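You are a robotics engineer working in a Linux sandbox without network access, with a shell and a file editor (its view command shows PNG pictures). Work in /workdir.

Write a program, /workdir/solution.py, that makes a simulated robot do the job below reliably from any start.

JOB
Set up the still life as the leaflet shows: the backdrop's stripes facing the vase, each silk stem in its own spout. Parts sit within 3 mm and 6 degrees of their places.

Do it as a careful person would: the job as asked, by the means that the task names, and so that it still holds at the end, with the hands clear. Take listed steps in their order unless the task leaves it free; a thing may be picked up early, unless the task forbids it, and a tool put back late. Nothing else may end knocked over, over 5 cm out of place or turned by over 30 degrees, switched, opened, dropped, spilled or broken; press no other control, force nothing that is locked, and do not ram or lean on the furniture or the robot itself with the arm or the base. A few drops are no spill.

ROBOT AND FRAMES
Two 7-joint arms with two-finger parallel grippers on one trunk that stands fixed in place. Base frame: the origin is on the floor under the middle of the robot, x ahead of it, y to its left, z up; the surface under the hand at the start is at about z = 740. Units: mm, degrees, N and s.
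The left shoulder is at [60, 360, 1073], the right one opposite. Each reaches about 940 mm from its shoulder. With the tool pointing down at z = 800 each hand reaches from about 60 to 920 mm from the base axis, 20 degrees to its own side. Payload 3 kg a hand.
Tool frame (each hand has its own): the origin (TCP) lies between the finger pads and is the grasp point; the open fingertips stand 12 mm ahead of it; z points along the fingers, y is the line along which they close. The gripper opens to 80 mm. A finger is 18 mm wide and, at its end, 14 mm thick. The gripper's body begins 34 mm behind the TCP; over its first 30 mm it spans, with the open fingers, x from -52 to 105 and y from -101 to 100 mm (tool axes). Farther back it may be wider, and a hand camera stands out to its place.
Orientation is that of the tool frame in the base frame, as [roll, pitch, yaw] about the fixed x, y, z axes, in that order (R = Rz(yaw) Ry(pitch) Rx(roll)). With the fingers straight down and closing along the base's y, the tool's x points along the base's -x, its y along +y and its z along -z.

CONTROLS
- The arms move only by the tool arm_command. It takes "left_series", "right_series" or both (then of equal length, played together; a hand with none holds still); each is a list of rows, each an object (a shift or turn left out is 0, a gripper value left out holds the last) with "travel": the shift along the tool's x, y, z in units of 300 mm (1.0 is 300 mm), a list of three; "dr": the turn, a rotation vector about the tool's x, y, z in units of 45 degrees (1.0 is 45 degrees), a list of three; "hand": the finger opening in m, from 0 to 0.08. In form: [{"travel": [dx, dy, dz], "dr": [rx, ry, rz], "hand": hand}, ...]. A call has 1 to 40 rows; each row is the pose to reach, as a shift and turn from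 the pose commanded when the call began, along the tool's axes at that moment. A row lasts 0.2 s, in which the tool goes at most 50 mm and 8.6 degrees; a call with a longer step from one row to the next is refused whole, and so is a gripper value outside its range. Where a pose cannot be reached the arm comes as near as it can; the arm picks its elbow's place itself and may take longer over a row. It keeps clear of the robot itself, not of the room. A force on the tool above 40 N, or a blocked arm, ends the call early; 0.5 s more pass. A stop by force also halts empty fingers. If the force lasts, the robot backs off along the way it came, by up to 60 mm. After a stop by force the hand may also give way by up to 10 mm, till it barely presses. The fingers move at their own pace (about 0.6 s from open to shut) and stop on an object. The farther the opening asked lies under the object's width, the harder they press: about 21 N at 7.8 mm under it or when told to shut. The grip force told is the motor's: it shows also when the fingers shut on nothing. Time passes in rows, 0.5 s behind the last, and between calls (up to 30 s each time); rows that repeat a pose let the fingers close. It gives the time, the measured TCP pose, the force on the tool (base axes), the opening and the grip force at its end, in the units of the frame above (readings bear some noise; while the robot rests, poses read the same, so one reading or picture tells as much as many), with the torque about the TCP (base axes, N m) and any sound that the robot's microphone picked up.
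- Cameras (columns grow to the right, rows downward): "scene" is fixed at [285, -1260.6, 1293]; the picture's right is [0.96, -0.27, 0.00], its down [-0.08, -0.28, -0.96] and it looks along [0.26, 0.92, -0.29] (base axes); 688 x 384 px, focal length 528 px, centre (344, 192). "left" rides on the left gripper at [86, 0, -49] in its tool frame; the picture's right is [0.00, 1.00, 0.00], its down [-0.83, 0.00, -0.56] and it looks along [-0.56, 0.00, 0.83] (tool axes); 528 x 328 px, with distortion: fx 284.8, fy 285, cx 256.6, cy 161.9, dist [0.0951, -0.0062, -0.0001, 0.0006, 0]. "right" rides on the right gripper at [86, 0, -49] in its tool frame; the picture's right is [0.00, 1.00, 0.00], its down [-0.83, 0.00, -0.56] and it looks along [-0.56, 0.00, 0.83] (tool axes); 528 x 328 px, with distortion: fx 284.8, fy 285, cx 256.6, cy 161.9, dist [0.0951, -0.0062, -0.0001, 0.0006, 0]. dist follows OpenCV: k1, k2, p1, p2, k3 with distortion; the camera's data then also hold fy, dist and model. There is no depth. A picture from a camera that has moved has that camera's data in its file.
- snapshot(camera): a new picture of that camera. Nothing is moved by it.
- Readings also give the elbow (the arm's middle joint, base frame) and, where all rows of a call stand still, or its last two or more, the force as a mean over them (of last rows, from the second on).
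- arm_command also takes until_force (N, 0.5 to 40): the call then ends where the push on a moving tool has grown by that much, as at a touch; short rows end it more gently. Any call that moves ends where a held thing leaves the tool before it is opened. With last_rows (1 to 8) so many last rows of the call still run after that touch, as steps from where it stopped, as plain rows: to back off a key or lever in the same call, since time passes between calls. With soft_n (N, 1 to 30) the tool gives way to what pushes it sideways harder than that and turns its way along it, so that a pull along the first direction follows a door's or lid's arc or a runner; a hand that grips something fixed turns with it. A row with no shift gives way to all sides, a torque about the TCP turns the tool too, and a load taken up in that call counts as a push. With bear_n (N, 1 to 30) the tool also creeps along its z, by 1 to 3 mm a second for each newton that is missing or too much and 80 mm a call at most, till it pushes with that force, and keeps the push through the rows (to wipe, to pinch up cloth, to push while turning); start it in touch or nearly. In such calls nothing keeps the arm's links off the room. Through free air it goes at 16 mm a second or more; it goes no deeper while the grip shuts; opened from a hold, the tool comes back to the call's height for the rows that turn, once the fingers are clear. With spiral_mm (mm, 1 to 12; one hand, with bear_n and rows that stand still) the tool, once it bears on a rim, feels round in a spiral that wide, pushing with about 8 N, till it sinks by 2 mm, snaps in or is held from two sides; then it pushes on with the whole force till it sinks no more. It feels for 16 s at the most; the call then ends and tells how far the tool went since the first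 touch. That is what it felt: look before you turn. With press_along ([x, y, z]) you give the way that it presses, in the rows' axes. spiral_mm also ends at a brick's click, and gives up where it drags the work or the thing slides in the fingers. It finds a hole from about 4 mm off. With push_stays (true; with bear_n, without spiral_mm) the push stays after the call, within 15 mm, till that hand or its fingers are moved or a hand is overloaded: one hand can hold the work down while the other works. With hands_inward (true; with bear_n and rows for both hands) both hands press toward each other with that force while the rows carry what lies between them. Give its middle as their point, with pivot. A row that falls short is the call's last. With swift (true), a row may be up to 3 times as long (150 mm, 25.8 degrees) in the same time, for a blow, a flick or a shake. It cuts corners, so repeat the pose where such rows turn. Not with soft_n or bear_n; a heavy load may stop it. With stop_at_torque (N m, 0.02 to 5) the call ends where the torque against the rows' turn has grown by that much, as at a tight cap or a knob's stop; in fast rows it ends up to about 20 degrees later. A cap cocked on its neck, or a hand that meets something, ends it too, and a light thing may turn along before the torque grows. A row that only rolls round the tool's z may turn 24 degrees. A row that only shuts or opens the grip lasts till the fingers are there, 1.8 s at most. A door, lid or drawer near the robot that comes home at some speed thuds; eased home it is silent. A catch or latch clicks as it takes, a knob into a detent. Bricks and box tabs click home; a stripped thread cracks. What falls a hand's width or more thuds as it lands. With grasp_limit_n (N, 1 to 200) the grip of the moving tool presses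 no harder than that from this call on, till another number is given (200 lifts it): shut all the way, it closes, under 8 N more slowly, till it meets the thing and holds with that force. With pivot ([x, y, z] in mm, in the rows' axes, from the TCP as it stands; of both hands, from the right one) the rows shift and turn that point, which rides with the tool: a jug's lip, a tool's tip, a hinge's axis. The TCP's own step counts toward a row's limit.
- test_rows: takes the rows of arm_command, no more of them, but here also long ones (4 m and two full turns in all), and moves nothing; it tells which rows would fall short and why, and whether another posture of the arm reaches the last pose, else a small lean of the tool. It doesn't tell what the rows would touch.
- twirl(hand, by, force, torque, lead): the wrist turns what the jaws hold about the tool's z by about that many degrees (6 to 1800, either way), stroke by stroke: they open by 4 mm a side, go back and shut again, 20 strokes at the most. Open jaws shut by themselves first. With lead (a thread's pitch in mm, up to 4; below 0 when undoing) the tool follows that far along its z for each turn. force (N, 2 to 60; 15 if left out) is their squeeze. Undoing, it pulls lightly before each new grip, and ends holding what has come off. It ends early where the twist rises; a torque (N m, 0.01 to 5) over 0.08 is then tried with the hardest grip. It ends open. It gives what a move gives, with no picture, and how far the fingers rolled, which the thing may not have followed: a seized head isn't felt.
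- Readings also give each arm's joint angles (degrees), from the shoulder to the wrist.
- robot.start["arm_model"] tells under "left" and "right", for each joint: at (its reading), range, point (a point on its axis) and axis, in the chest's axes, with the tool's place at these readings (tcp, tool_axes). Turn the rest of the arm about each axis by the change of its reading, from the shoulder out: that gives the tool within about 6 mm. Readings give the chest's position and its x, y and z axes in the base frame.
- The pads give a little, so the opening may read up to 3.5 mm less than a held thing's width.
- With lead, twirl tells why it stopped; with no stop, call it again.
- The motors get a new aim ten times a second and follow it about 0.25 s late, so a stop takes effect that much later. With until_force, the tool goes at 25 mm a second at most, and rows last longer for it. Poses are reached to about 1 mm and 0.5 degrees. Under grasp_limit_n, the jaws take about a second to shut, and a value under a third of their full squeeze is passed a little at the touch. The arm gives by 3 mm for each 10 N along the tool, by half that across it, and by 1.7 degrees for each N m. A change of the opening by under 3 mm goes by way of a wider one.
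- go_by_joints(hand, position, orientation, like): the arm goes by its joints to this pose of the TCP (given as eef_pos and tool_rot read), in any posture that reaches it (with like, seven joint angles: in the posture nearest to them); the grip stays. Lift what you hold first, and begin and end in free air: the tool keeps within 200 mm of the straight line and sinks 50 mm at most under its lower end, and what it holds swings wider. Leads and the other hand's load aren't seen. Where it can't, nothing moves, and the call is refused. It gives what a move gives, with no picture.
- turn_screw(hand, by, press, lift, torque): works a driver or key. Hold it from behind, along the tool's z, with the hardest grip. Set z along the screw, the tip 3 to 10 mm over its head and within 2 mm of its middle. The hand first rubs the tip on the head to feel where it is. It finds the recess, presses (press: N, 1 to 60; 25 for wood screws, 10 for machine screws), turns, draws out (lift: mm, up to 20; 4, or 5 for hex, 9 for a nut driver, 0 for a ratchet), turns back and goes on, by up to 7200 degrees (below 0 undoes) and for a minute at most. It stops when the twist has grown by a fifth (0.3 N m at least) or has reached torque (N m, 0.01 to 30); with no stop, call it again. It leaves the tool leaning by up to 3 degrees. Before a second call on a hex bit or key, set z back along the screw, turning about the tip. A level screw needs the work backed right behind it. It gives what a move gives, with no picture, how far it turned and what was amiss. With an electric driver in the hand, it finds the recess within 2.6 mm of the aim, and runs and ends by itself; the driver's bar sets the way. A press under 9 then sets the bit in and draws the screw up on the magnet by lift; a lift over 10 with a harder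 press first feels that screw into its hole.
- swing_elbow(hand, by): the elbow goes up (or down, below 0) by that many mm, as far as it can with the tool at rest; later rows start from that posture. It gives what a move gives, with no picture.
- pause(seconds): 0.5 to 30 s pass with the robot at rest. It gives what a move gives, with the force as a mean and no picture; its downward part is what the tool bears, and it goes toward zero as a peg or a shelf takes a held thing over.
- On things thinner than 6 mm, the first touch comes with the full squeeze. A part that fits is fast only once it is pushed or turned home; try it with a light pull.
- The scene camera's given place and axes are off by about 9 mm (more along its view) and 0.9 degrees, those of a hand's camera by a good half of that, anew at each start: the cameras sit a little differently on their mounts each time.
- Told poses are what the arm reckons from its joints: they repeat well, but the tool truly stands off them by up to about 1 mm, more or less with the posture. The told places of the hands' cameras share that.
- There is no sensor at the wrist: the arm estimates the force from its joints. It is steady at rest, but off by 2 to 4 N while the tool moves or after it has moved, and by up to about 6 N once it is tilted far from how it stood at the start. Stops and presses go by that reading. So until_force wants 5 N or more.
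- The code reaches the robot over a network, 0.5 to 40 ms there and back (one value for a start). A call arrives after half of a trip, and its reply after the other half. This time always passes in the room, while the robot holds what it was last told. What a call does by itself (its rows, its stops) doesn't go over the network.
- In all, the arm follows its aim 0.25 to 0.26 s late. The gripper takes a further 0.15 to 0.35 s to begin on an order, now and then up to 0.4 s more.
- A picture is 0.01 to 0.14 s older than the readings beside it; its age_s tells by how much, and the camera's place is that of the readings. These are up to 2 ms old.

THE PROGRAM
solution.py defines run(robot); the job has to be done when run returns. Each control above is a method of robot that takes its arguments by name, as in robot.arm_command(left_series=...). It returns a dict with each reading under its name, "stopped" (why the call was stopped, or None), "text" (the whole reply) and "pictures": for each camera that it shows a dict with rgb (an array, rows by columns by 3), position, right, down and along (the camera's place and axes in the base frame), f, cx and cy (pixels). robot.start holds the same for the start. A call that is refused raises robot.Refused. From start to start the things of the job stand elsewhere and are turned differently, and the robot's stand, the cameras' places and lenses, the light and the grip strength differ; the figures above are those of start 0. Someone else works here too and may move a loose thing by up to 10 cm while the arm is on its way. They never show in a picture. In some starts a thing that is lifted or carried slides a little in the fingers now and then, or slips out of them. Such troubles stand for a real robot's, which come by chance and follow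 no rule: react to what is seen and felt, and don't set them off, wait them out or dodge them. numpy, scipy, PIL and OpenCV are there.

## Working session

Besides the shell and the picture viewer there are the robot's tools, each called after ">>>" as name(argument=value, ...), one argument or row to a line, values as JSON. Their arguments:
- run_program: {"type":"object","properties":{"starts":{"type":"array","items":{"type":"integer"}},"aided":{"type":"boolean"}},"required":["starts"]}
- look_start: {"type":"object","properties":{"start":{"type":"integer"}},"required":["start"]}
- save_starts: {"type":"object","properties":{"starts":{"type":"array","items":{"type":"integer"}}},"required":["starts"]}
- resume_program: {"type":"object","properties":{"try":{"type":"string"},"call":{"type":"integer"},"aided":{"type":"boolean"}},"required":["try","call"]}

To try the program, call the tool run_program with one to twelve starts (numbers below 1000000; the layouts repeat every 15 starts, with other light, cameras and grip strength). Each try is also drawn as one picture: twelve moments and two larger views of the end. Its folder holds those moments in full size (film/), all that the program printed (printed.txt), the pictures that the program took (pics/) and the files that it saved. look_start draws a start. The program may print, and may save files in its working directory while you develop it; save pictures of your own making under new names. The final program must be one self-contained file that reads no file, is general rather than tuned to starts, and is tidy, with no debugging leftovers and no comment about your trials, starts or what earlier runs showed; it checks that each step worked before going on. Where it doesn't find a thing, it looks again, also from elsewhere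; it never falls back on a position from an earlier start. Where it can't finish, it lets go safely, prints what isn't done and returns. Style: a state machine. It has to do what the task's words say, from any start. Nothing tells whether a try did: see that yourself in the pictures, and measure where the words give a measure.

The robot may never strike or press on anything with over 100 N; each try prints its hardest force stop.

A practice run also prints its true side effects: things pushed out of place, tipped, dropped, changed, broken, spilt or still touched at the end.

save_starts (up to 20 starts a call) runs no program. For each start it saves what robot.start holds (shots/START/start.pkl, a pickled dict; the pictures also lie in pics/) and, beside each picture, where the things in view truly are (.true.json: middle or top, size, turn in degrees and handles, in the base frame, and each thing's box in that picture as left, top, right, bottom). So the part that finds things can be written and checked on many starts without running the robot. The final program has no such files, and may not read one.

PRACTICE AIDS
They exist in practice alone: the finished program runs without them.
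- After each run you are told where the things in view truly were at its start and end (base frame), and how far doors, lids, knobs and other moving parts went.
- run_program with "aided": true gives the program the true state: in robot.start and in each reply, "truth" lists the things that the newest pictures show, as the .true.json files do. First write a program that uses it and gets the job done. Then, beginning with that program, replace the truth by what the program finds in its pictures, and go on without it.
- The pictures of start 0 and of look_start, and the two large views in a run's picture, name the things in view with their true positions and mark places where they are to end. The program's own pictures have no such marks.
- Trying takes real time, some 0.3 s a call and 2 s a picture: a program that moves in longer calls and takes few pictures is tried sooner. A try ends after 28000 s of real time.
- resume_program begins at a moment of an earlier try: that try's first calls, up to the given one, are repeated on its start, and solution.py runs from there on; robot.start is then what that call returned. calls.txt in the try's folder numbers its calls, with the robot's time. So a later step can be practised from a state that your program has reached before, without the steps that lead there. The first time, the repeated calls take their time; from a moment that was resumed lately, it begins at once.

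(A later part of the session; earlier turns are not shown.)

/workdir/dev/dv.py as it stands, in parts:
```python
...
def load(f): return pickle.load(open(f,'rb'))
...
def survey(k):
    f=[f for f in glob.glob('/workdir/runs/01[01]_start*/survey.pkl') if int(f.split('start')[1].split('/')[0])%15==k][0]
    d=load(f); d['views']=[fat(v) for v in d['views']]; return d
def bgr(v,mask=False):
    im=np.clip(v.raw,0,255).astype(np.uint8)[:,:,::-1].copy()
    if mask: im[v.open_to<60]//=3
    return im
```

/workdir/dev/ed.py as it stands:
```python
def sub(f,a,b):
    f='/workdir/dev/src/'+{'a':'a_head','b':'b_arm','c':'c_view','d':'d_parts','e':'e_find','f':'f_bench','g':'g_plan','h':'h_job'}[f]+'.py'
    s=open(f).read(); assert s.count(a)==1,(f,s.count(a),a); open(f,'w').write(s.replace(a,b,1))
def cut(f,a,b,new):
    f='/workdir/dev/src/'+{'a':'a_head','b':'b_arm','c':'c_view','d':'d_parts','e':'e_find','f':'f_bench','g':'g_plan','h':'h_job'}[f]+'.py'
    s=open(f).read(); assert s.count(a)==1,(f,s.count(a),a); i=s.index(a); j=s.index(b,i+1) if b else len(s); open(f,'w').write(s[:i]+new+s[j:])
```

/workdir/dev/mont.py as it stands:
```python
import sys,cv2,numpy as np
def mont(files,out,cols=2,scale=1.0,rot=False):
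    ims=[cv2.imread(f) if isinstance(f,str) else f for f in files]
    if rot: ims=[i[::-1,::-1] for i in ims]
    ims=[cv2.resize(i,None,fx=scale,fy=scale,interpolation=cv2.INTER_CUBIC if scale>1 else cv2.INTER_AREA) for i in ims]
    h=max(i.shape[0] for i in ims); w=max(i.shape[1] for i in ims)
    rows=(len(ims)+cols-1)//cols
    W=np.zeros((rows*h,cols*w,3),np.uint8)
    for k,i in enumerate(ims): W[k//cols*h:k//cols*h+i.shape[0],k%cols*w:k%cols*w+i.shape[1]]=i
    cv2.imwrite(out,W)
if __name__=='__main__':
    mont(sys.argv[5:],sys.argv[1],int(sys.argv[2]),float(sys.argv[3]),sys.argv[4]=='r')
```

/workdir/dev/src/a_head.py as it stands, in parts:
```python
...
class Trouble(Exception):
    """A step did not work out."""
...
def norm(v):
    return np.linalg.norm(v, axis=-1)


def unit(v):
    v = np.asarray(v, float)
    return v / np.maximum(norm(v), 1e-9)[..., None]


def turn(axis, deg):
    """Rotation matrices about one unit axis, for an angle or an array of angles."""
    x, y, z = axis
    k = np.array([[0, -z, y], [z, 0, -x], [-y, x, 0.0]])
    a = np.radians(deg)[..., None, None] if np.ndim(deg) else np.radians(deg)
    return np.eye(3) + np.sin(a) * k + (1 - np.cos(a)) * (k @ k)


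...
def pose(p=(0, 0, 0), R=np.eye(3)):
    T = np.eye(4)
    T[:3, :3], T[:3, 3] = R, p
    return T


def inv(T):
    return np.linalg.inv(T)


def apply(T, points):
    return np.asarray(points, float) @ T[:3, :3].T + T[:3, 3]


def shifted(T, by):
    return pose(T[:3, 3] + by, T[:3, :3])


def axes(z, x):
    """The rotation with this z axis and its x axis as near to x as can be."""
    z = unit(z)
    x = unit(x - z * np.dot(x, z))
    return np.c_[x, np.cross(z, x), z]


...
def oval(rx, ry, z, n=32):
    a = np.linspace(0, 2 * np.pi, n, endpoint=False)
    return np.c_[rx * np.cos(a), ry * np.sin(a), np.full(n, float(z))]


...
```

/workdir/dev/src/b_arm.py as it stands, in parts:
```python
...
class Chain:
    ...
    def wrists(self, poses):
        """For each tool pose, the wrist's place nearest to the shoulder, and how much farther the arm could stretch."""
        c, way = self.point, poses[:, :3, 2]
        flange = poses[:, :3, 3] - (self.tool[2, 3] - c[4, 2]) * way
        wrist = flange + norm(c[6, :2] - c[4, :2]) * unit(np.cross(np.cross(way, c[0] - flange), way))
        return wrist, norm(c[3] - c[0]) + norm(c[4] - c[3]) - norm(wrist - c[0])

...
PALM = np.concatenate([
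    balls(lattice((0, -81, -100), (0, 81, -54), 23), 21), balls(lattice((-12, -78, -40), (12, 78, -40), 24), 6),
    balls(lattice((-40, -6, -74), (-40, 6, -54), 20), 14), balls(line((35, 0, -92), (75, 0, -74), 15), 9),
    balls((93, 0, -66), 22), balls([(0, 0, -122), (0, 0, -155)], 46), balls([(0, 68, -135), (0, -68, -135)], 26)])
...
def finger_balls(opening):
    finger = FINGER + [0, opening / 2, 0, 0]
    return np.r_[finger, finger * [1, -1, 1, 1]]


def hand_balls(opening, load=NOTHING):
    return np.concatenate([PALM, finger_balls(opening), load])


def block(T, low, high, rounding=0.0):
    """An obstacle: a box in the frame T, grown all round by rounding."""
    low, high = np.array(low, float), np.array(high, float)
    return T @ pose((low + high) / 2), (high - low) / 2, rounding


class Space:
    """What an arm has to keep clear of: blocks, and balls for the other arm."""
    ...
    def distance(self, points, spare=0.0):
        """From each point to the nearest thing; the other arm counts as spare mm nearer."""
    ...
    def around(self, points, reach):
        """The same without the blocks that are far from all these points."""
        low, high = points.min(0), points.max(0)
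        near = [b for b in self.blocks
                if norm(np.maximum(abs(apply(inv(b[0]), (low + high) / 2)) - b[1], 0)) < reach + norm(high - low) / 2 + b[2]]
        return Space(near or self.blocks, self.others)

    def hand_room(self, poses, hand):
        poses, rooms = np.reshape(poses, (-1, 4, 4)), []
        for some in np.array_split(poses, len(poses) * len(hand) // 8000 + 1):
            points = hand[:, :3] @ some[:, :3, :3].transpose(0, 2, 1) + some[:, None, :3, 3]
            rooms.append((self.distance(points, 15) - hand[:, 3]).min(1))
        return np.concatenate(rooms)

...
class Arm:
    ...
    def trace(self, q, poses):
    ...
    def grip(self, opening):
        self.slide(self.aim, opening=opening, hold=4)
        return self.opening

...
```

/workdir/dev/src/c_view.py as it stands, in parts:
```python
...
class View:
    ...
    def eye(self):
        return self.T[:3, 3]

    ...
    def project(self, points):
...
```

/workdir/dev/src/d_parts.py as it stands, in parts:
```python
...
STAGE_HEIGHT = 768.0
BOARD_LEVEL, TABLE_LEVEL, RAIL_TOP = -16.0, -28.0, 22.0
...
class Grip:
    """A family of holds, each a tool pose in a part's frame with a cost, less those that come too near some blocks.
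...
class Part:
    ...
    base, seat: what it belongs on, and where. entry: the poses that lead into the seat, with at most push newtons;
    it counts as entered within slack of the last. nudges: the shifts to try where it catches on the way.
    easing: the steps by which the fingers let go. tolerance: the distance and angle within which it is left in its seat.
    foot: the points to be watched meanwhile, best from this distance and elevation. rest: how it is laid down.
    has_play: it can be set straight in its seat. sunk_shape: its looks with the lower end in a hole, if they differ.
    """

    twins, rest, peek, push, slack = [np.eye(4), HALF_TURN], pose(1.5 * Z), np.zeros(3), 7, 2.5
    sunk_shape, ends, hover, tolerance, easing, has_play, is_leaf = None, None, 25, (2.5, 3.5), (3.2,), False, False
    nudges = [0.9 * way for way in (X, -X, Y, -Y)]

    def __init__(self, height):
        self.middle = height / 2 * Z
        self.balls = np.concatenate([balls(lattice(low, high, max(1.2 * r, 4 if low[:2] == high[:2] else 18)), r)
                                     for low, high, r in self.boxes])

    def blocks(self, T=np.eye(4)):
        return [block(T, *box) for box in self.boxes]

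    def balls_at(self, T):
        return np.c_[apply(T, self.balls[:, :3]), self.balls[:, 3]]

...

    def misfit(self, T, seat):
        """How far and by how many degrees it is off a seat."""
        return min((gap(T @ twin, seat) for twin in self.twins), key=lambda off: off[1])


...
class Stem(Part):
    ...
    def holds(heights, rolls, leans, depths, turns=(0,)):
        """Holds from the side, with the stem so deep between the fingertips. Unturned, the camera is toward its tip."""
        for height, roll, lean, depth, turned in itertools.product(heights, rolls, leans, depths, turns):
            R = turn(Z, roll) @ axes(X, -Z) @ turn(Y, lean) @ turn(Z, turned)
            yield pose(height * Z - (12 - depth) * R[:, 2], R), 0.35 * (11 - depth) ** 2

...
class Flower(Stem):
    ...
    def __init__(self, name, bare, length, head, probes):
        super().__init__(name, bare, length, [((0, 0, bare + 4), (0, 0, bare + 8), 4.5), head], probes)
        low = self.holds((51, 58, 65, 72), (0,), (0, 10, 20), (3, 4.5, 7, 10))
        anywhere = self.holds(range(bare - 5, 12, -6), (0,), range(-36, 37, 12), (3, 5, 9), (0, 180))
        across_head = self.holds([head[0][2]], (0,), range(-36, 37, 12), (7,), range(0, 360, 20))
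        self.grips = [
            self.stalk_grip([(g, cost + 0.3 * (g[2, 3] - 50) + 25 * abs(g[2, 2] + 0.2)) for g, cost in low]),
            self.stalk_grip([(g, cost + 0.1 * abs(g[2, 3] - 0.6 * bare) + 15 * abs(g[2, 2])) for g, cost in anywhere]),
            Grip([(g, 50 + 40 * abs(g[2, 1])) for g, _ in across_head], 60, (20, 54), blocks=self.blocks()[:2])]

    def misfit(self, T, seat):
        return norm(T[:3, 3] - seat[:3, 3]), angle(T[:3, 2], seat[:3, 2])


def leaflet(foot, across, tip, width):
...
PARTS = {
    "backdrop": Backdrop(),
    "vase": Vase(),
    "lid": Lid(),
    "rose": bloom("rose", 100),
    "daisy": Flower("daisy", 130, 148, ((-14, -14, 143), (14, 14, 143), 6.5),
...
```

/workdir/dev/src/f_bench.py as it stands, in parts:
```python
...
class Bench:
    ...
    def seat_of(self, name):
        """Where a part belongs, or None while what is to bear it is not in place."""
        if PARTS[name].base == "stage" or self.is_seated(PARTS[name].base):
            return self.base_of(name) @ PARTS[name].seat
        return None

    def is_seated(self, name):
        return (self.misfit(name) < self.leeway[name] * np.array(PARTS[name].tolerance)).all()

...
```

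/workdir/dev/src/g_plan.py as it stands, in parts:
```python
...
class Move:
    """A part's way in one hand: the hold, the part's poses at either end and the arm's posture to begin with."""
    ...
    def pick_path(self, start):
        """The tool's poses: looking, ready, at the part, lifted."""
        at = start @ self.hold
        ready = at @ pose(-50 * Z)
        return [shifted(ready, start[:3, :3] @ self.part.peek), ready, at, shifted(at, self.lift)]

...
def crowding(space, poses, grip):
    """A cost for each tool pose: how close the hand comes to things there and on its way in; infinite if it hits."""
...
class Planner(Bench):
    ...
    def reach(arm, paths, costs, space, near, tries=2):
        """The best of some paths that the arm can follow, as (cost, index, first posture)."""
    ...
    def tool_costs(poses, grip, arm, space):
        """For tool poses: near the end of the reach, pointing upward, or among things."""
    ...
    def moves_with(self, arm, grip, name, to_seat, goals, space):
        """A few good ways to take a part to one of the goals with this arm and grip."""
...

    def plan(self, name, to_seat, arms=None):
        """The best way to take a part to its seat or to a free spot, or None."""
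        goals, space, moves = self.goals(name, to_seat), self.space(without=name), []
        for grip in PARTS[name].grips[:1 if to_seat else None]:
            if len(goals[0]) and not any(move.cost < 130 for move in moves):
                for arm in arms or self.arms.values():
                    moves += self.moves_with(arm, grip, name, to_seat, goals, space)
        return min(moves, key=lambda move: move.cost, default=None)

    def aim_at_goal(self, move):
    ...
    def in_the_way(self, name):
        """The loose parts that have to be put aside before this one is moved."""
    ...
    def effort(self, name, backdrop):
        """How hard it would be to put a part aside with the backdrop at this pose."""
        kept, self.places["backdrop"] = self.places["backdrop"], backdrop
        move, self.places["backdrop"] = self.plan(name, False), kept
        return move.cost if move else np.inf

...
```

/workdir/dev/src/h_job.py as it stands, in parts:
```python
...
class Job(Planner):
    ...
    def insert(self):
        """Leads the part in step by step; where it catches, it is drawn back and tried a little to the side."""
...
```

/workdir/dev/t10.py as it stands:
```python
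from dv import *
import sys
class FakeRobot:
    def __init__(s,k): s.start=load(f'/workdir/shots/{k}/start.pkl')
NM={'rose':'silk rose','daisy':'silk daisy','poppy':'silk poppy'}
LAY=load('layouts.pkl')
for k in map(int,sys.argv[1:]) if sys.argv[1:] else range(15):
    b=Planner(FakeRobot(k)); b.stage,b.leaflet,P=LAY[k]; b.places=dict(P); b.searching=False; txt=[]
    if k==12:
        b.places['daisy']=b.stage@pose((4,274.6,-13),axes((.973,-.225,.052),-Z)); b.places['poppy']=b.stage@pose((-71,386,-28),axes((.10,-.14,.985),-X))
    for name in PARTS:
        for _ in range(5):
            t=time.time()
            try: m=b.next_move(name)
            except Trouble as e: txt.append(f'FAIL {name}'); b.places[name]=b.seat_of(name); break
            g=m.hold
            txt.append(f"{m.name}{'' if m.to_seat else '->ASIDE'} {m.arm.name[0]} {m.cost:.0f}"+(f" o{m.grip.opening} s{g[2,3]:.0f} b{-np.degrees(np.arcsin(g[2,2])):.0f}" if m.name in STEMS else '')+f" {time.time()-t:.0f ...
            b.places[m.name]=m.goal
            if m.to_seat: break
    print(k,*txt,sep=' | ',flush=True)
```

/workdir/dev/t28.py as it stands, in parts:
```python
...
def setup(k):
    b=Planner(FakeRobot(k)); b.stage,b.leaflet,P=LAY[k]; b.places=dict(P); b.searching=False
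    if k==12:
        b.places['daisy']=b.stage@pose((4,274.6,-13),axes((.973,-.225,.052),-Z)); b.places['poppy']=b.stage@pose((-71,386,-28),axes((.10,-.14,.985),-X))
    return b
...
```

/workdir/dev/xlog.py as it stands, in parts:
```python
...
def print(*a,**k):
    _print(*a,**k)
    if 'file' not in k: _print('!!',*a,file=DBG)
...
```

View /workdir/shots/9/pics/000_scene.png

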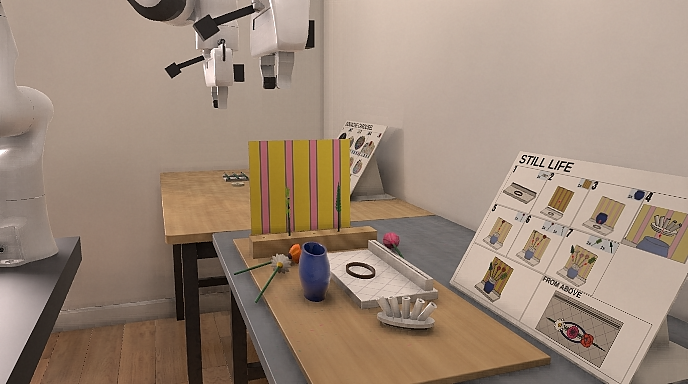

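```bash
cd /workdir/dev; time python3 t29.py; ls /workdir/runs/01[01]_*/survey.pkl | head -20; grep -n "def survey" -A8 dv.py
```

```text
[[  0.01  -0.98   0.21 116.42]
 [  0.05   0.21   0.98  91.54]
 [ -1.    -0.     0.06 -13.8 ]]
0 op9 s 89 finger-2.2 palm-7.1 spare9 [ 0.53  0.15 -0.83] [-0.1  -0.97 -0.23] swing4
0 op9 s 83 finger-3.1 palm-7.3 spare13 [ 0.57  0.14 -0.81] [-0.09 -0.97 -0.23] swing4
-20 op16 s 89 finger-3.9 palm-18.3 spare8 [ 0.64  0.34 -0.69] [0.19 0.8  0.57] swing4
-20 op16 s 95 finger-2.8 palm-24.2 spare9 [ 0.64  0.34 -0.69] [0.19 0.8  0.57] swing4
-35 op23 s 95 finger-3.4 palm-26.3 spare10 [ 0.36 -0.47 -0.81] [-0.77 -0.64  0.03] swing-9
-50 op33 s 83 finger-1.6 palm-17.3 spare10 [ 0.64  0.3  -0.7 ] [0.61 0.36 0.71] swing-7
-50 op33 s 77 finger-2.8 palm-17.4 spare9 [ 0.6   0.22 -0.77] [0.65 0.42 0.63] swing-11
-65 op54 s 95 finger-3.1 palm-4.1 spare11 [ 0.53  0.12 -0.84] [-0.81 -0.19 -0.55] swing-12
-65 op54 s 89 finger-1.5 palm-6.8 spare8 [ 0.47  0.01 -0.88] [-0.86 -0.24 -0.46] swing-10
20 op16 s 95 finger-3.7 palm-4.7 spare17 [ 0.54  0.02 -0.84] [ 0.08 -1.    0.03] swing-4
20 op16 s 89 finger-3.9 palm-15.7 spare23 [ 0.63  0.03 -0.78] [ 0.07 -1.    0.03] swing-5
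35 op23 s 95 finger-3.9 palm-12.3 spare10 [ 0.4  -0.22 -0.89] [ 0.25 -0.91  0.33] swing-6
35 op23 s 89 finger-2.0 palm-14.0 spare8 [ 0.34 -0.62 -0.71] [ 0.21 -0.68  0.7 ] swing-6
50 op33 s 95 finger-2.1 palm-1.3 spare9 [ 0.38 -0.27 -0.88] [-0.49  0.75 -0.44] swing-6
50 op33 s 89 finger-0.2 palm-3.4 spare10 [ 0.37 -0.4  -0.84] [-0.49  0.68 -0.54] swing-6
65 op54 s 29 finger-0.1 palm1.3 spare9 [ 0.39 -0.53 -0.75] [ 0.73 -0.33  0.6 ] swing-19
65 op54 s 23 finger-0.5 palm1.3 spare8 [ 0.39 -0.53 -0.75] [ 0.73 -0.33  0.6 ] swing-22
/workdir/runs/010_start0/survey.pkl
/workdir/runs/010_start16/survey.pkl
/workdir/runs/010_start32/survey.pkl
/workdir/runs/011_start114/survey.pkl
/workdir/runs/011_start130/survey.pkl
/workdir/runs/011_start146/survey.pkl
/workdir/runs/011_start162/survey.pkl
/workdir/runs/011_start178/survey.pkl
/workdir/runs/011_start18/survey.pkl
/workdir/runs/011_start194/survey.pkl
/workdir/runs/011_start34/survey.pkl
/workdir/runs/011_start50/survey.pkl
/workdir/runs/011_start66/survey.pkl
/workdir/runs/011_start82/survey.pkl
/workdir/runs/011_start98/survey.pkl
59:def survey(k):
60-    f=[f for f in glob.glob('/workdir/runs/01[01]_start*/survey.pkl') if int(f.split('start')[1].split('/')[0])%15==k][0]
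61-    d=load(f); d['views']=[fat(v) for v in d['views']]; return d
62-def bgr(v,mask=False):
63-    im=np.clip(v.raw,0,255).astype(np.uint8)[:,:,::-1].copy()
64-    if mask: im[v.open_to<60]//=3
65-    return im
real	0m1.800s
user	0m2.679s
sys	0m0.193s
```

```bash
cd /workdir/dev; cat > t38.py <<'E'
from t28 import *
b=setup(9); name='rose'; part=PARTS[name]; arms=list(b.arms.values())
T0=b.places[name]; rng=np.random.default_rng(0)
def search(space,label):
  space=space.around(apply(T0,[0*Z,140*Z]),260)
  own=Space(part.blocks(T0)[:2])
  c=apply(T0,122*Z)
  for depth in (2,4,7):
    N=300000; R=Rotation.random(N,random_state=1).as_matrix(); R=R[(R[:,2,2]<-.3)&(R[:,0,2]>0.2)&(abs(R[:,2,1])<.6)]
    poses=np.tile(np.eye(4),(len(R),1,1)); poses[:,:3,:3]=R; poses[:,:3,3]=c-(12-depth)*R[:,:,2]
    spare=np.max([a.chain.wrists(poses)[1] for a in arms],axis=0); poses=poses[spare>8]; spare=spare[spare>8]
    fb=finger_balls(50)
    f=np.minimum(space.hand_room(poses,fb),own.hand_room(poses,finger_balls(38))); k=f>0; poses,spare,f=poses[k],spare[k],f[k]
    p=space.hand_room(poses,PALM)
    for k in np.argsort(-np.minimum(p,f+4))[:4]: print(label,depth,'palm%.1f finger%.1f spare%.0f'%(p[k],f[k],spare[k]),'z',poses[k][:3,2].round(2),'y',poses[k][:3,1].round(2),'x',poses[k][:3,0].round(2),'cos to stem %.2f'%(poses[k][:3,1]@T0[:3,2]))
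search(b.space(without=name),'all')
E
time python3 t38.py
```

```text
all 2 palm3.0 finger0.7 spare11 z [ 0.37 -0.38 -0.85] y [ 0.58  0.81 -0.11] x [-0.73  0.46 -0.51] cos to stem 0.90
all 2 palm2.8 finger1.7 spare13 z [ 0.38 -0.36 -0.85] y [ 0.55  0.83 -0.1 ] x [-0.74  0.43 -0.52] cos to stem 0.92
all 2 palm2.5 finger3.2 spare9 z [ 0.35 -0.44 -0.83] y [ 0.5   0.83 -0.23] x [-0.79  0.34 -0.51] cos to stem 0.90
all 2 palm2.3 finger2.6 spare11 z [ 0.36 -0.41 -0.84] y [ 0.5   0.84 -0.19] x [-0.79  0.35 -0.51] cos to stem 0.92
all 4 palm1.5 finger1.2 spare10 z [ 0.36 -0.41 -0.84] y [ 0.5   0.84 -0.19] x [-0.79  0.35 -0.51] cos to stem 0.92
all 4 palm1.3 finger0.6 spare10 z [ 0.37 -0.38 -0.85] y [ 0.58  0.81 -0.11] x [-0.73  0.46 -0.51] cos to stem 0.90
all 4 palm1.1 finger0.3 spare12 z [ 0.38 -0.36 -0.85] y [ 0.55  0.83 -0.1 ] x [-0.74  0.43 -0.52] cos to stem 0.92
all 4 palm0.9 finger1.7 spare8 z [ 0.35 -0.44 -0.83] y [ 0.5   0.83 -0.23] x [-0.79  0.34 -0.51] cos to stem 0.90
all 7 palm-5.8 finger0.3 spare10 z [ 0.46 -0.02 -0.89] y [-0.27  0.95 -0.16] x [-0.84 -0.31 -0.43] cos to stem 0.86
all 7 palm-6.9 finger0.6 spare8 z [ 0.4  -0.2  -0.89] y [ 0.24 -0.92  0.31] x [0.88 0.34 0.32] cos to stem -0.83
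all 7 palm-7.0 finger1.0 spare10 z [ 0.47 -0.   -0.88] y [-0.32  0.93 -0.18] x [-0.82 -0.37 -0.44] cos to stem 0.83
all 7 palm-7.3 finger1.1 spare10 z [ 0.41 -0.2  -0.89] y [ 0.26 -0.91  0.32] x [0.87 0.37 0.32] cos to stem -0.82
real	0m1.859s
user	0m2.813s
sys	0m0.101s
```

```bash
cd /workdir/dev; cat > t39.py <<'E'
from t28 import *
b=setup(9); name='rose'; part=PARTS[name]
T0=b.places[name]; S=b.stage
head0=apply(inv(S)@T0,122*Z); tip0=apply(inv(S)@T0,0*Z); print(head0,tip0)
for where in ('holder','slot'):
  if where=='slot': b.places['backdrop']=b.seat_of('backdrop')
  for az in (80,92,105):
    out=[]
    for L in (30,60,90,120,160,200,240):
        way=turn(Z,az)@X; h,t=head0.copy(),tip0.copy()
        for _ in range(L//5):
            h=h+5*way; t=h+unit(t-h)*122
        t[2]=-13.8 if t[0]<120 else -25.8
        b.places[name]=S@pose(t,axes(h-t,-Z))
        m=b.plan(name,False)
        out.append(f"{L}:({h[0]:.0f},{h[1]:.0f}) "+(f"c{m.cost:.0f} o{m.grip.opening} s{m.hold[2,3]:.0f}" if m else '-'))
    print(where,az,*out,sep=' | ',flush=True)
E
time python3 t39.py
```

```text
[141.92 210.64  -6.95] [116.42  91.54 -13.8 ]
holder | 80 | 30:(147,240) - | 60:(152,270) - | 90:(158,299) - | 120:(163,329) - | 160:(170,368) - | 200:(177,408) c332 o60 s125 | 240:(184,447) c262 o60 s122
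holder | 92 | 30:(141,241) - | 60:(140,271) - | 90:(139,301) - | 120:(138,331) - | 160:(136,371) - | 200:(135,411) c211 o60 s125 | 240:(134,450) c162 o60 s125
holder | 105 | 30:(134,240) - | 60:(126,269) - | 90:(119,298) - | 120:(111,327) - | 160:(101,365) c378 o60 s125 | 200:(90,404) c177 o60 s125 | 240:(80,442) c158 o60 s124
slot | 80 | 30:(147,240) - | 60:(152,270) c348 o60 s124 | 90:(158,299) c235 o60 s122 | 120:(163,329) c253 o60 s124 | 160:(170,368) c230 o60 s122 | 200:(177,408) c176 o11 s96 | 240:(184,447) c179 o11 s89
slot | 92 | 30:(141,241) - | 60:(140,271) c327 o60 s124 | 90:(139,301) c272 o60 s124 | 120:(138,331) c209 o60 s124 | 160:(136,371) c175 o60 s123 | 200:(135,411) c168 o60 s124 | 240:(134,450) c124 o11 s74
slot | 105 | 30:(134,240) - | 60:(126,269) - | 90:(119,298) c209 o60 s125 | 120:(111,327) c179 o60 s125 | 160:(101,365) c211 o60 s122 | 200:(90,404) c127 o60 s122 | 240:(80,442) c93 o11 s84
real	0m11.304s
user	0m16.242s
sys	0m0.238s
```

```bash
cd /workdir/dev; cat > t40.py <<'E'
from t28 import *
b=setup(9); name='rose'; part=PARTS[name]
T0=b.places[name]; S=b.stage
head0=apply(T0,122*Z)
cage=Grip([(np.eye(4),0)],56,(56,56))
for where in ('holder','slot','slot nofern'):
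  if where=='slot':
      for n in ('backdrop','vase','lid'): b.places[n]=b.seat_of(n)
  if where=='slot nofern': b.places.pop('fern')
  space=b.space(without=name); own=Space(part.blocks(T0))
  for az in (80,92,105):
    way=S[:3,:3]@turn(Z,az)@X
    for depth in (0,-3):
      Rs=[turn(Z,yaw)@axes(-Z,np.cross(way,Z))@turn(Y,t)@turn(X,r)@turn(Z,f) for yaw in (-24,-12,0,12,24) for t in range(-48,49,6) for r in (-20,-10,0,10,20) for f in (0,180)]
      poses=np.array([pose(head0-(12-depth)*R[:,2],R) for R in Rs])
      arm=b.arms['left']; ok=own.hand_room(poses,finger_balls(56))>0
      out=[]
      for L in (60,120,200):
        c=np.max([b.tool_costs(np.array([shifted(T,s*way) for T in poses]),cage,arm,space) for s in np.linspace(0,L,5)],axis=0); c[~ok]=np.inf
        r=b.reach(arm,lambda j:[poses[j]@pose(-50*Z),poses[j]@pose(-25*Z),poses[j],shifted(poses[j],L*way),shifted(poses[j],L*way)@pose(-50*Z)],c,space,arm.home,4)
        out.append(f"{L}: n{np.isfinite(c).sum()} "+(f"c{r[0]:.0f} z{poses[r[1]][:3,2].round(2)} y{poses[r[1]][:3,1].round(2)}" if r else '-'))
      print(where,az,depth,*out,sep=' | ',flush=True)
E
time python3 t40.py
```

```text
holder | 80 | 0 | 60: n0 - | 120: n0 - | 200: n0 -
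holder | 80 | -3 | 60: n0 - | 120: n0 - | 200: n0 -
holder | 92 | 0 | 60: n0 - | 120: n0 - | 200: n0 -
holder | 92 | -3 | 60: n0 - | 120: n0 - | 200: n0 -
holder | 105 | 0 | 60: n0 - | 120: n0 - | 200: n0 -
holder | 105 | -3 | 60: n0 - | 120: n0 - | 200: n0 -
slot | 80 | 0 | 60: n0 - | 120: n0 - | 200: n0 -
slot | 80 | -3 | 60: n0 - | 120: n0 - | 200: n0 -
slot | 92 | 0 | 60: n0 - | 120: n0 - | 200: n0 -
slot | 92 | -3 | 60: n0 - | 120: n0 - | 200: n0 -
slot | 105 | 0 | 60: n0 - | 120: n0 - | 200: n0 -
slot | 105 | -3 | 60: n0 - | 120: n0 - | 200: n0 -
slot nofern | 80 | 0 | 60: n0 - | 120: n0 - | 200: n0 -
slot nofern | 80 | -3 | 60: n0 - | 120: n0 - | 200: n0 -
slot nofern | 92 | 0 | 60: n0 - | 120: n0 - | 200: n0 -
slot nofern | 92 | -3 | 60: n0 - | 120: n0 - | 200: n0 -
slot nofern | 105 | 0 | 60: n0 - | 120: n0 - | 200: n0 -
slot nofern | 105 | -3 | 60: n0 - | 120: n0 - | 200: n0 -
real	0m5.809s
user	0m6.236s
sys	0m0.239s
```

```bash
cd /workdir/dev; sed -i 's/for depth in (0,-3):/for depth in (-3,-6,-9):/; s/n{np.isfinite(c).sum()} /n{ok.sum()},{np.isfinite(c0).sum()},{np.isfinite(c).sum()} /; s/; c\[~ok\]=np.inf/; c0=c.copy(); c[~ok]=np.inf/' t40.py; time python3 t40.py
```

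```text
holder | 80 | -3 | 60: n624,0,0 - | 120: n624,0,0 - | 200: n624,0,0 -
holder | 80 | -6 | 60: n670,0,0 - | 120: n670,0,0 - | 200: n670,0,0 -
holder | 80 | -9 | 60: n736,0,0 - | 120: n736,0,0 - | 200: n736,0,0 -
holder | 92 | -3 | 60: n642,0,0 - | 120: n642,0,0 - | 200: n642,0,0 -
holder | 92 | -6 | 60: n676,0,0 - | 120: n676,0,0 - | 200: n676,0,0 -
holder | 92 | -9 | 60: n740,0,0 - | 120: n740,0,0 - | 200: n740,0,0 -
holder | 105 | -3 | 60: n716,0,0 - | 120: n716,0,0 - | 200: n716,0,0 -
holder | 105 | -6 | 60: n738,0,0 - | 120: n738,0,0 - | 200: n738,0,0 -
holder | 105 | -9 | 60: n786,0,0 - | 120: n786,0,0 - | 200: n786,0,0 -
slot | 80 | -3 | 60: n624,0,0 - | 120: n624,0,0 - | 200: n624,0,0 -
slot | 80 | -6 | 60: n670,2,2 - | 120: n670,2,2 - | 200: n670,0,0 -
slot | 80 | -9 | 60: n736,10,10 - | 120: n736,8,8 - | 200: n736,3,3 -
slot | 92 | -3 | 60: n642,0,0 - | 120: n642,0,0 - | 200: n642,0,0 -
slot | 92 | -6 | 60: n676,2,2 - | 120: n676,2,2 - | 200: n676,2,2 -
slot | 92 | -9 | 60: n740,9,9 - | 120: n740,9,9 - | 200: n740,9,9 -
slot | 105 | -3 | 60: n716,0,0 - | 120: n716,0,0 - | 200: n716,0,0 -
slot | 105 | -6 | 60: n738,1,1 - | 120: n738,1,1 - | 200: n738,1,1 -
slot | 105 | -9 | 60: n786,5,5 - | 120: n786,4,4 - | 200: n786,4,4 -
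slot nofern | 80 | -3 | 60: n624,0,0 - | 120: n624,0,0 - | 200: n624,0,0 -
slot nofern | 80 | -6 | 60: n670,2,2 c162 z[ 0.3  -0.33 -0.89] y[-0.07 -0.94  0.33] | 120: n670,2,2 c170 z[ 0.38 -0.15 -0.91] y[-0.37 -0.93  0.  ] | 200: n670,0,0 -
slot nofern | 80 | -9 | 60: n736,10,10 c119 z[ 0.37 -0.26 -0.89] y[ 0.13 -0.94  0.33] | 120: n736,8,8 c119 z[ 0.37 -0.26 -0.89] y[ 0.13 -0.94  0.33] | 200: n736,3,3 c137 z[ 0.41 -0.16 -0.9 ] y[-0.03 -0.99  0.16]
slot nofern | 92 | -3 | 60: n642,0,0 - | 120: n642,0,0 - | 200: n642,0,0 -
slot nofern | 92 | -6 | 60: n676,2,2 c162 z[ 0.3  -0.33 -0.89] y[-0.07 -0.94  0.33] | 120: n676,2,2 c162 z[ 0.3  -0.33 -0.89] y[-0.07 -0.94  0.33] | 200: n676,2,2 c166 z[ 0.3  -0.33 -0.89] y[-0.07 -0.94  0.33]
slot nofern | 92 | -9 | 60: n740,10,10 c119 z[ 0.37 -0.26 -0.89] y[ 0.13 -0.94  0.33] | 120: n740,10,10 c119 z[ 0.37 -0.26 -0.89] y[ 0.13 -0.94  0.33] | 200: n740,10,10 c119 z[ 0.37 -0.26 -0.89] y[ 0.13 -0.94  0.33]
slot nofern | 105 | -3 | 60: n716,0,0 - | 120: n716,0,0 - | 200: n716,0,0 -
slot nofern | 105 | -6 | 60: n738,1,1 c201 z[ 0.31 -0.33 -0.89] y[-0.05 -0.94  0.33] | 120: n738,1,1 c201 z[ 0.31 -0.33 -0.89] y[-0.05 -0.94  0.33] | 200: n738,1,1 c199 z[ 0.31 -0.33 -0.89] y[-0.05 -0.94  0.33]
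slot nofern | 105 | -9 | 60: n786,6,6 c119 z[ 0.37 -0.25 -0.89] y[ 0.14 -0.93  0.33] | 120: n786,4,4 c118 z[ 0.37 -0.25 -0.89] y[ 0.14 -0.93  0.33] | 200: n786,4,4 c119 z[ 0.37 -0.25 -0.89] y[ 0.14 -0.93  0.33]
real	0m9.824s
user	0m12.688s
sys	0m0.304s
```

```bash
cd /workdir/runs; grep -l " o60 " 02[5-8]_*/debug.txt | while read f; do echo $f; grep -A7 "^grasp" $f | grep -B0 "cmd" >/dev/null; grep -n "^fetch.* o60 " $f | cut -c1-140; grep -A14 "^fetch.* o60 " $f | grep "cmd" | cut -c1-70 | sed -n 3,5p; done; python3 - <<'E'
import json
for t in json.load(open('/workdir/shots/9/pics/000_scene.true.json')):
    if 'rose' in t['name'] or 'poppy' in t['name'] or 'rack' in t['name']: print(t)
E
cd /workdir/dev; cat > t41.py <<'E'
from dv import *
d=survey(9); st,lf,P=load('layouts.pkl')[9]
ims=[]
for v in sorted(d['views'],key=lambda v:norm(v.eye-apply(P['rose'],122*Z)))[:8]:
    p=v.project(apply(P['rose'],100*Z))
    if 60<p[0]<468 and 50<p[1]<278:
        ims.append(cv2.resize(bgr(v)[int(p[1])-50:int(p[1])+50,int(p[0])-60:int(p[0])+60],None,fx=4,fy=4,interpolation=cv2.INTER_CUBIC))
cv2.imwrite('/tmp/o.png',np.concatenate(ims[:3],1))
E
python3 t41.py
```

```text
027_start243/debug.txt
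330:fetch #345 t524 r674 cpu39 poppy left ASIDE c161 o60 hold[ -4.6   0.  144. ] z[ 0.91  0.   -0.41]
  . #353 cmd left rows9 op60.3 F[1.2, -0.4, 1.7] M[0.11, 0.07, -0.06] 
  . #354 cmd left rows5 op22.6 F[2.1, -1.5, 13.5] M[0.22, 0.04, -0.17]
  . #355 cmd left rows6 op22.3 F[1.5, -0.2, 0.7] M[0.08, 0.08, -0.15] 
027_start245/debug.txt
47:fetch #75 t111 r140 cpu12 poppy right ASIDE c129 o60 hold[ -4.6   0.  144. ] z[ 0.91  0.   -0.41]
  . #82 cmd right rows9 op60.0 F[-0.2, 0.1, -0.7] M[0.21, 0.1, 0.08]  
  . #83 cmd right rows5 op38.6 F[-0.9, -0.5, -0.9] M[0.27, 0.05, 0.07]
  . #84 cmd right rows6 op38.6 F[-0.4, -0.6, -2.4] M[0.19, -0.07, -0.2
028_start258/debug.txt
333:fetch #348 t527 r655 cpu40 poppy left ASIDE c163 o60 hold[ -4.6   0.  144. ] z[ 0.91  0.   -0.41]
  . #356 cmd left rows9 op59.7 F[-0.2, -0.7, 0.7]   
  . #357 cmd left rows5 op24.7 F[2.1, 2.5, 11.2]   
  . #358 cmd left rows6 op23.2 F[0.6, 0.9, -2.5]   
028_start260/debug.txt
47:fetch #73 t114 r162 cpu18 poppy right ASIDE c125 o60 hold[ -4.6   0.  144. ] z[ 0.91  0.   -0.41]
  . #80 cmd right rows9 op59.9 F[-1.0, -2.0, 0.7]   
  . #81 cmd right rows5 op42.8 F[-1.0, -1.2, 1.8]   
  . #82 cmd right rows6 op42.8 F[-1.4, -0.8, -0.6]   Traceback (most recent call last):
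  File "<stdin>", line 3, in <module>
TypeError: string indices must be integers, not 'str'
```

View /tmp/o.png

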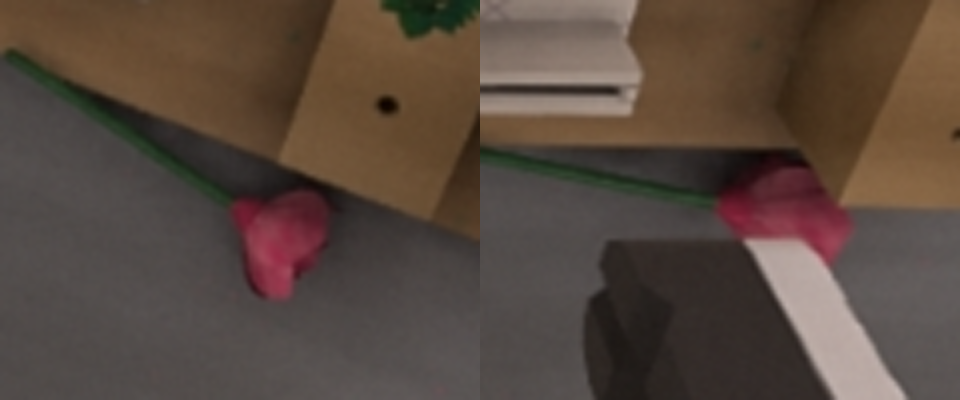

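```bash
cd /workdir/dev; cp -r src src_old4; cat ed.py; cat > /tmp/e1.py <<'E'
import sys; sys.path.insert(0,'/workdir/dev')
from ed import *
sub('d','''    sunk_shape, ends, hover, tolerance, easing, has_play, is_leaf = None, None, 25, (2.5, 3.5), (3.2,), False, False
''','''    sunk_shape, ends, pusher, has_play, is_leaf = None, None, None, False, False
    hover, tolerance, easing = 25, (2.5, 3.5), (3.2,)
''')
sub('d','''            Grip([(g, 50 + 40 * abs(g[2, 1])) for g, _ in across_head], 60, (20, 54), blocks=self.blocks()[:2])]
''','''            Grip([(g, 50 + 40 * abs(g[2, 1])) for g, _ in across_head], 60, (20, 54), blocks=self.blocks()[:2])]
        behind_head = self.holds([bare - 21], (0,), (-12, 0, 12), (5, 9), (75, 90, 105, 255, 270, 285))
        self.pusher = Grip([(shifted(g, side * Y), cost + 60 * (abs(g[2, 0]) + abs(g[2, 2])) + 4 * abs(side))
                            for (g, cost), side in itertools.product(behind_head, (-16, -13, 13, 16))],
                           0, (-2, 2), blocks=self.blocks())
''')
sub('g','''    def plan(self, name, to_seat, arms=None):
        """The best way to take a part to its seat or to a free spot, or None."""
        goals, space, moves = self.goals(name, to_seat), self.space(without=name), []
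        for grip in PARTS[name].grips[:1 if to_seat else None]:
            if len(goals[0]) and not any(move.cost < 130 for move in moves):
                for arm in arms or self.arms.values():
                    moves += self.moves_with(arm, grip, name, to_seat, goals, space)
        return min(moves, key=lambda move: move.cost, default=None)
''','''    def lifts(self, name, to_seat, arms):
        """Ways to lift a part and bring it to its seat or to a free spot."""
        goals, space, moves = self.goals(name, to_seat), self.space(without=name), []
        for grip in PARTS[name].grips[:1 if to_seat else None]:
            if len(goals[0]) and not any(move.cost < 130 for move in moves):
                for arm in arms:
                    moves += self.moves_with(arm, grip, name, to_seat, goals, space)
        return moves

    def pushes(self, name, arms):
        """Ways to push a lying flower head first, with the fingers shut, to where it can be lifted."""
        part, start, space = PARTS[name], self.places[name], self.space(without=name)
        if part.pusher is None or abs(start[2, 2]) > 0.35:
            return
        poses = ((start @ np.array(part.twins))[None] @ part.pusher.holds[:, None]).reshape(-1, 4, 4)
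        for arm in arms:
            first = np.repeat(part.pusher.costs, len(part.twins)) + self.tool_costs(poses, part.pusher, arm, space)
            tools, first = poses[np.isfinite(first)], first[np.isfinite(first)]
            for length, swerve in itertools.product((80, 140, 200), (-12, 0, 12)) if len(tools) else ():
                way = length * turn(Z, swerve) @ unit(start[:3, 2] * [1, 1, 0])
                track = [shifted(start, s * way + 4 * Z) for s in np.linspace(0, 1, 12)]
                if space.hand_room(track, part.balls).min() < -1 or space.distance(apply(track[-1], part.length * Z) + way / 4) > 45:
                    continue
                costs = first + np.max([self.tool_costs(tools + pose(s * way) - np.eye(4), part.pusher, arm, space)
                                        for s in (0.25, 0.5, 1)], axis=0)
                moves = [Move(name, arm, part.pusher, inv(start) @ tool, way, False) for tool in tools]
                found = self.reach(arm, lambda j: moves[j].pick_path(start), costs, space, arm.home, 3)
                with self.supposing({**self.places, name: shifted(start, way)}):
                    later = found and [move.cost for move in self.lifts(name, False, self.arms.values())]
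                if later:
                    move = moves[found[1]]
                    move.start, move.posture, move.goal = start, found[2], shifted(start, way)
                    move.cost = found[0] + min(later) + 0.3 * length + abs(swerve)
                    yield move

    def plan(self, name, to_seat, arms=None):
        """The best way to take a part to its seat, or else out of its corner, or None."""
        arms = arms or self.arms.values()
        moves = self.lifts(name, to_seat, arms) or ([] if to_seat else self.pushes(name, arms))
        return min(moves, key=lambda move: move.cost, default=None)

    @contextlib.contextmanager
    def supposing(self, places):
        kept, self.places = self.places, places
        try:
            yield
        finally:
            self.places = kept
''')
cut('g','''        kept, self.places["backdrop"] = self.places["backdrop"], backdrop''','''        return move.cost if move else np.inf''','''        with self.supposing({**self.places, "backdrop": backdrop}):
            move = self.plan(name, False)
''')
E
cat ed.py >/dev/null
```

```text
def sub(f,a,b):
    f='/workdir/dev/src/'+{'a':'a_head','b':'b_arm','c':'c_view','d':'d_parts','e':'e_find','f':'f_bench','g':'g_plan','h':'h_job'}[f]+'.py'
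    s=open(f).read(); assert s.count(a)==1,(f,s.count(a),a); open(f,'w').write(s.replace(a,b,1))
def cut(f,a,b,new):
    f='/workdir/dev/src/'+{'a':'a_head','b':'b_arm','c':'c_view','d':'d_parts','e':'e_find','f':'f_bench','g':'g_plan','h':'h_job'}[f]+'.py'
    s=open(f).read(); assert s.count(a)==1,(f,s.count(a),a); i=s.index(a); j=s.index(b,i+1) if b else len(s); open(f,'w').write(s[:i]+new+s[j:])
```

```bash
cd /workdir/dev; cat >> /tmp/e1.py <<'E'
sub('g','''                if space.hand_room(track, part.balls).min() < -1 or space.distance(apply(track[-1], part.length * Z) + way / 4) > 45:
                    continue
''','''                ground = oval(50, 50, STAGE_HEIGHT + TABLE_LEVEL - 5, 8) + apply(track[-1], part.length * Z) * [1, 1, 0]
                if space.hand_room(track, part.balls).min() < -1 or space.distance(ground).max() > 0:
                    continue
''')
cut('g','''    def next_move(self, name):''',None,'''    def hindering(self, name):
        """The loose parts that the arm would meet if it took this one as though it lay alone, the nearest first."""
        fixed = {other: T for other, T in self.places.items() if other == name or self.is_seated(other)}
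        with self.supposing(fixed):
            move = self.plan(name, True) or self.plan(name, False)
        if not move:
            return []
        hand = hand_balls(move.grip.opening, move.part.balls_at(inv(move.hold)))
        body = np.concatenate([move.arm.body(q, hand) for q in move.arm.trace(move.posture, move.pick_path(move.start))])
        room = {other: (Space(PARTS[other].blocks(T)).distance(body[:, :3]) - body[:, 3]).min()
                for other, T in self.places.items() if other not in fixed}
        return sorted((other for other in room if room[other] < 30), key=room.get)

    def next_move(self, name):
        """First what lies in the way; then the part itself, by way of a free spot if no hold suits both ends."""
        def options():
            yield from (self.plan(other, False) for other in self.in_the_way(name))
            yield self.plan(name, True) or self.plan(name, False)
            yield from (self.plan(other, False) for other in self.hindering(name))

        move = next(filter(None, options()), None)
        if not move:
            raise Trouble(f"there is no way to take the {name}")
        return move
''')
E
python3 /tmp/e1.py; python3 - <<'E'
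exec(open('/workdir/dev/dv.py').read())
print(len(PARTS['rose'].pusher.holds),len(PARTS['daisy'].pusher.holds))
E
sed -i 's/for _ in range(5):/for _ in range(7):/' t10.py; time python3 t10.py 9
```

```text
96 68
9 | backdrop l 168 0s | vase r 57 0s | lid r 57 0s | FAIL rose | daisy l 107 o11 s73 b10 1s | poppy r 104 o11 s67 b10 1s | sprig r 148 o11 s65 b17 0s | fern l 101 o11 s65 b24 0s
real	0m2.814s
user	0m4.045s
sys	0m0.064s
```

```bash
cd /workdir/dev; cat > t42.py <<'E'
from t28 import *
b=setup(9); name='rose'; part=PARTS[name]
for n in ('backdrop','vase','lid'): b.places[n]=b.seat_of(n)
for n in ('fern','sprig'): b.places.pop(n)
start=b.places[name]; space=b.space(without=name); arm=b.arms['left']
poses = ((start @ np.array(part.twins))[None] @ part.pusher.holds[:, None]).reshape(-1, 4, 4)
sp=arm.chain.wrists(poses)[1]; ok=(sp>4)&(poses[:,2,2]<-.3)
P=poses[ok]; f=space.hand_room(P,finger_balls(0)); p=space.hand_room(P,PALM)
for k in np.argsort(-np.minimum(f+4,p))[:8]: print('f%.1f p%.1f sp%.0f'%(f[k],p[k],sp[ok][k]),(inv(b.stage)@P[k])[:3,3],P[k][:3,2],P[k][:3,1],crowding(space,P[k][None],part.pusher))
for length, swerve in itertools.product((80, 140, 200), (-12, 0, 12)):
    way = length * turn(Z, swerve) @ unit(start[:3, 2] * [1, 1, 0])
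    track = [shifted(start, s * way + 4 * Z) for s in np.linspace(0, 1, 12)]
    ground = oval(50, 50, STAGE_HEIGHT + TABLE_LEVEL - 5, 8) + apply(track[-1], part.length * Z) * [1, 1, 0]
    print(length,swerve,space.hand_room(track, part.balls).min(),space.distance(ground).max())
E
python3 t42.py
```

```text
f15.7 p-12.1 sp14 [142.61 166.49   3.54] [ 0.61 -0.3  -0.74] [ 0.14  0.95 -0.27] [inf]
f15.7 p-12.1 sp14 [142.61 166.49   3.54] [ 0.61 -0.3  -0.74] [-0.14 -0.95  0.27] [inf]
f17.0 p-13.1 sp18 [140.19 167.69   6.49] [ 0.61 -0.3  -0.74] [ 0.14  0.95 -0.27] [inf]
f17.0 p-13.1 sp18 [140.19 167.69   6.49] [ 0.61 -0.3  -0.74] [-0.14 -0.95  0.27] [inf]
f14.0 p-14.1 sp21 [137.95 166.07   5.9 ] [ 0.88  0.05 -0.48] [-0.02 -0.99 -0.16] [inf]
f17.8 p-15.1 sp11 [141.78 167.4    5.64] [ 0.53 -0.28 -0.8 ] [ 0.11  0.96 -0.26] [inf]
f17.8 p-15.1 sp11 [141.78 167.4    5.64] [ 0.53 -0.28 -0.8 ] [-0.11 -0.96  0.26] [inf]
f14.6 p-15.1 sp8 [143.89 166.28   2.44] [ 0.53 -0.28 -0.8 ] [ 0.11  0.96 -0.26] [inf]
80 -12 4.1160400390625 -5.902405
80 0 4.115673828125 -5.902954
80 12 4.11256103515625 -5.9033203
140 -12 4.1162841796875 -5.904541
140 0 4.11573486328125 -5.9054565
140 12 4.109814453125 -5.906128
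200 -12 4.1162841796875 -5.906616
200 0 4.1162841796875 -5.907898
200 12 4.1070068359375 -5.9088745
```

```bash
cd /workdir/dev; cat > /tmp/e1.py <<'E'
import sys; sys.path.insert(0,'/workdir/dev')
from ed import *
cut('d','''        behind_head = self.holds(''','''
    def misfit(self, T, seat):
        return norm(T[:3, 3] - seat[:3, 3]), angle''','''        behind = self.holds([bare - 14], (0,), (-12, 0, 12), (-9, -6, -3, 5), (70, 90, 110, 250, 270, 290))
        behind = np.array([shifted(g, side * Y) for (g, _), side in itertools.product(behind, (-13, -7, 0, 7, 13))])
        miss = np.min([Space([block(pose(-by * Z), *head)]).hand_room(behind, finger_balls(0)) for by in (25, 32)], axis=0)
        costs = 8 * np.maximum(0, 16 + miss) + 60 * (abs(behind[:, 2, 0]) + abs(behind[:, 2, 2]))
        self.pusher = Grip([*zip(behind[miss < -5], costs[miss < -5])], 0, (-2, 2), blocks=self.blocks())
''')
E
python3 /tmp/e1.py; sed -i 's/^for length.*/print(len(part.pusher.holds),len(PARTS["daisy"].pusher.holds),np.isfinite(crowding(space,P,part.pusher)).sum()); t=time.time()\nfor m in b.pushes(name,b.arms.values()): print(m.cost,m.lift,m.hold[:3,3],(inv(b.stage)@m.start@m.hold)[:3].T[1:].ravel())\nprint(time.time()-t)\nfor length,swerve in []:/' t42.py;  python3 t42.py;  time python3 t10.py 9
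```

```text
f14.7 p2.5 sp5 [133.13 178.99  12.85] [ 0.36 -0.24 -0.9 ] [ 0.03 -0.96  0.27] [inf]
f14.7 p2.1 sp5 [133.13 178.99  12.85] [ 0.36 -0.24 -0.9 ] [-0.03  0.96 -0.27] [inf]
f16.3 p-0.9 sp12 [137.31 177.45  12.96] [ 0.45 -0.26 -0.86] [ 0.   -0.96  0.29] [inf]
f16.0 p-1.2 sp14 [135.98 178.22  15.53] [ 0.45 -0.26 -0.86] [ 0.   -0.96  0.29] [inf]
f-0.1 p-1.9 sp7 [116.82 182.83   6.77] [ 0.26 -0.21 -0.94] [ 0.07 -0.97  0.24] [inf]
f-0.1 p-1.9 sp7 [116.82 182.83   6.77] [ 0.26 -0.21 -0.94] [-0.07  0.97 -0.24] [inf]
f7.9 p-2.7 sp11 [126.91 180.48  10.01] [ 0.36 -0.24 -0.9 ] [ 0.03 -0.96  0.27] [inf]
f7.9 p-2.7 sp11 [126.91 180.48  10.01] [ 0.36 -0.24 -0.9 ] [-0.03  0.96 -0.27] [inf]
202 170 0
0.045786380767822266
9 | backdrop l 168 0s | vase r 57 0s | lid r 57 0s | FAIL rose | daisy l 107 o11 s73 b10 1s | poppy r 104 o11 s67 b10 1s | sprig r 148 o11 s65 b17 0s | fern l 101 o11 s65 b24 0s
real	0m3.787s
user	0m4.294s
sys	0m0.093s
```

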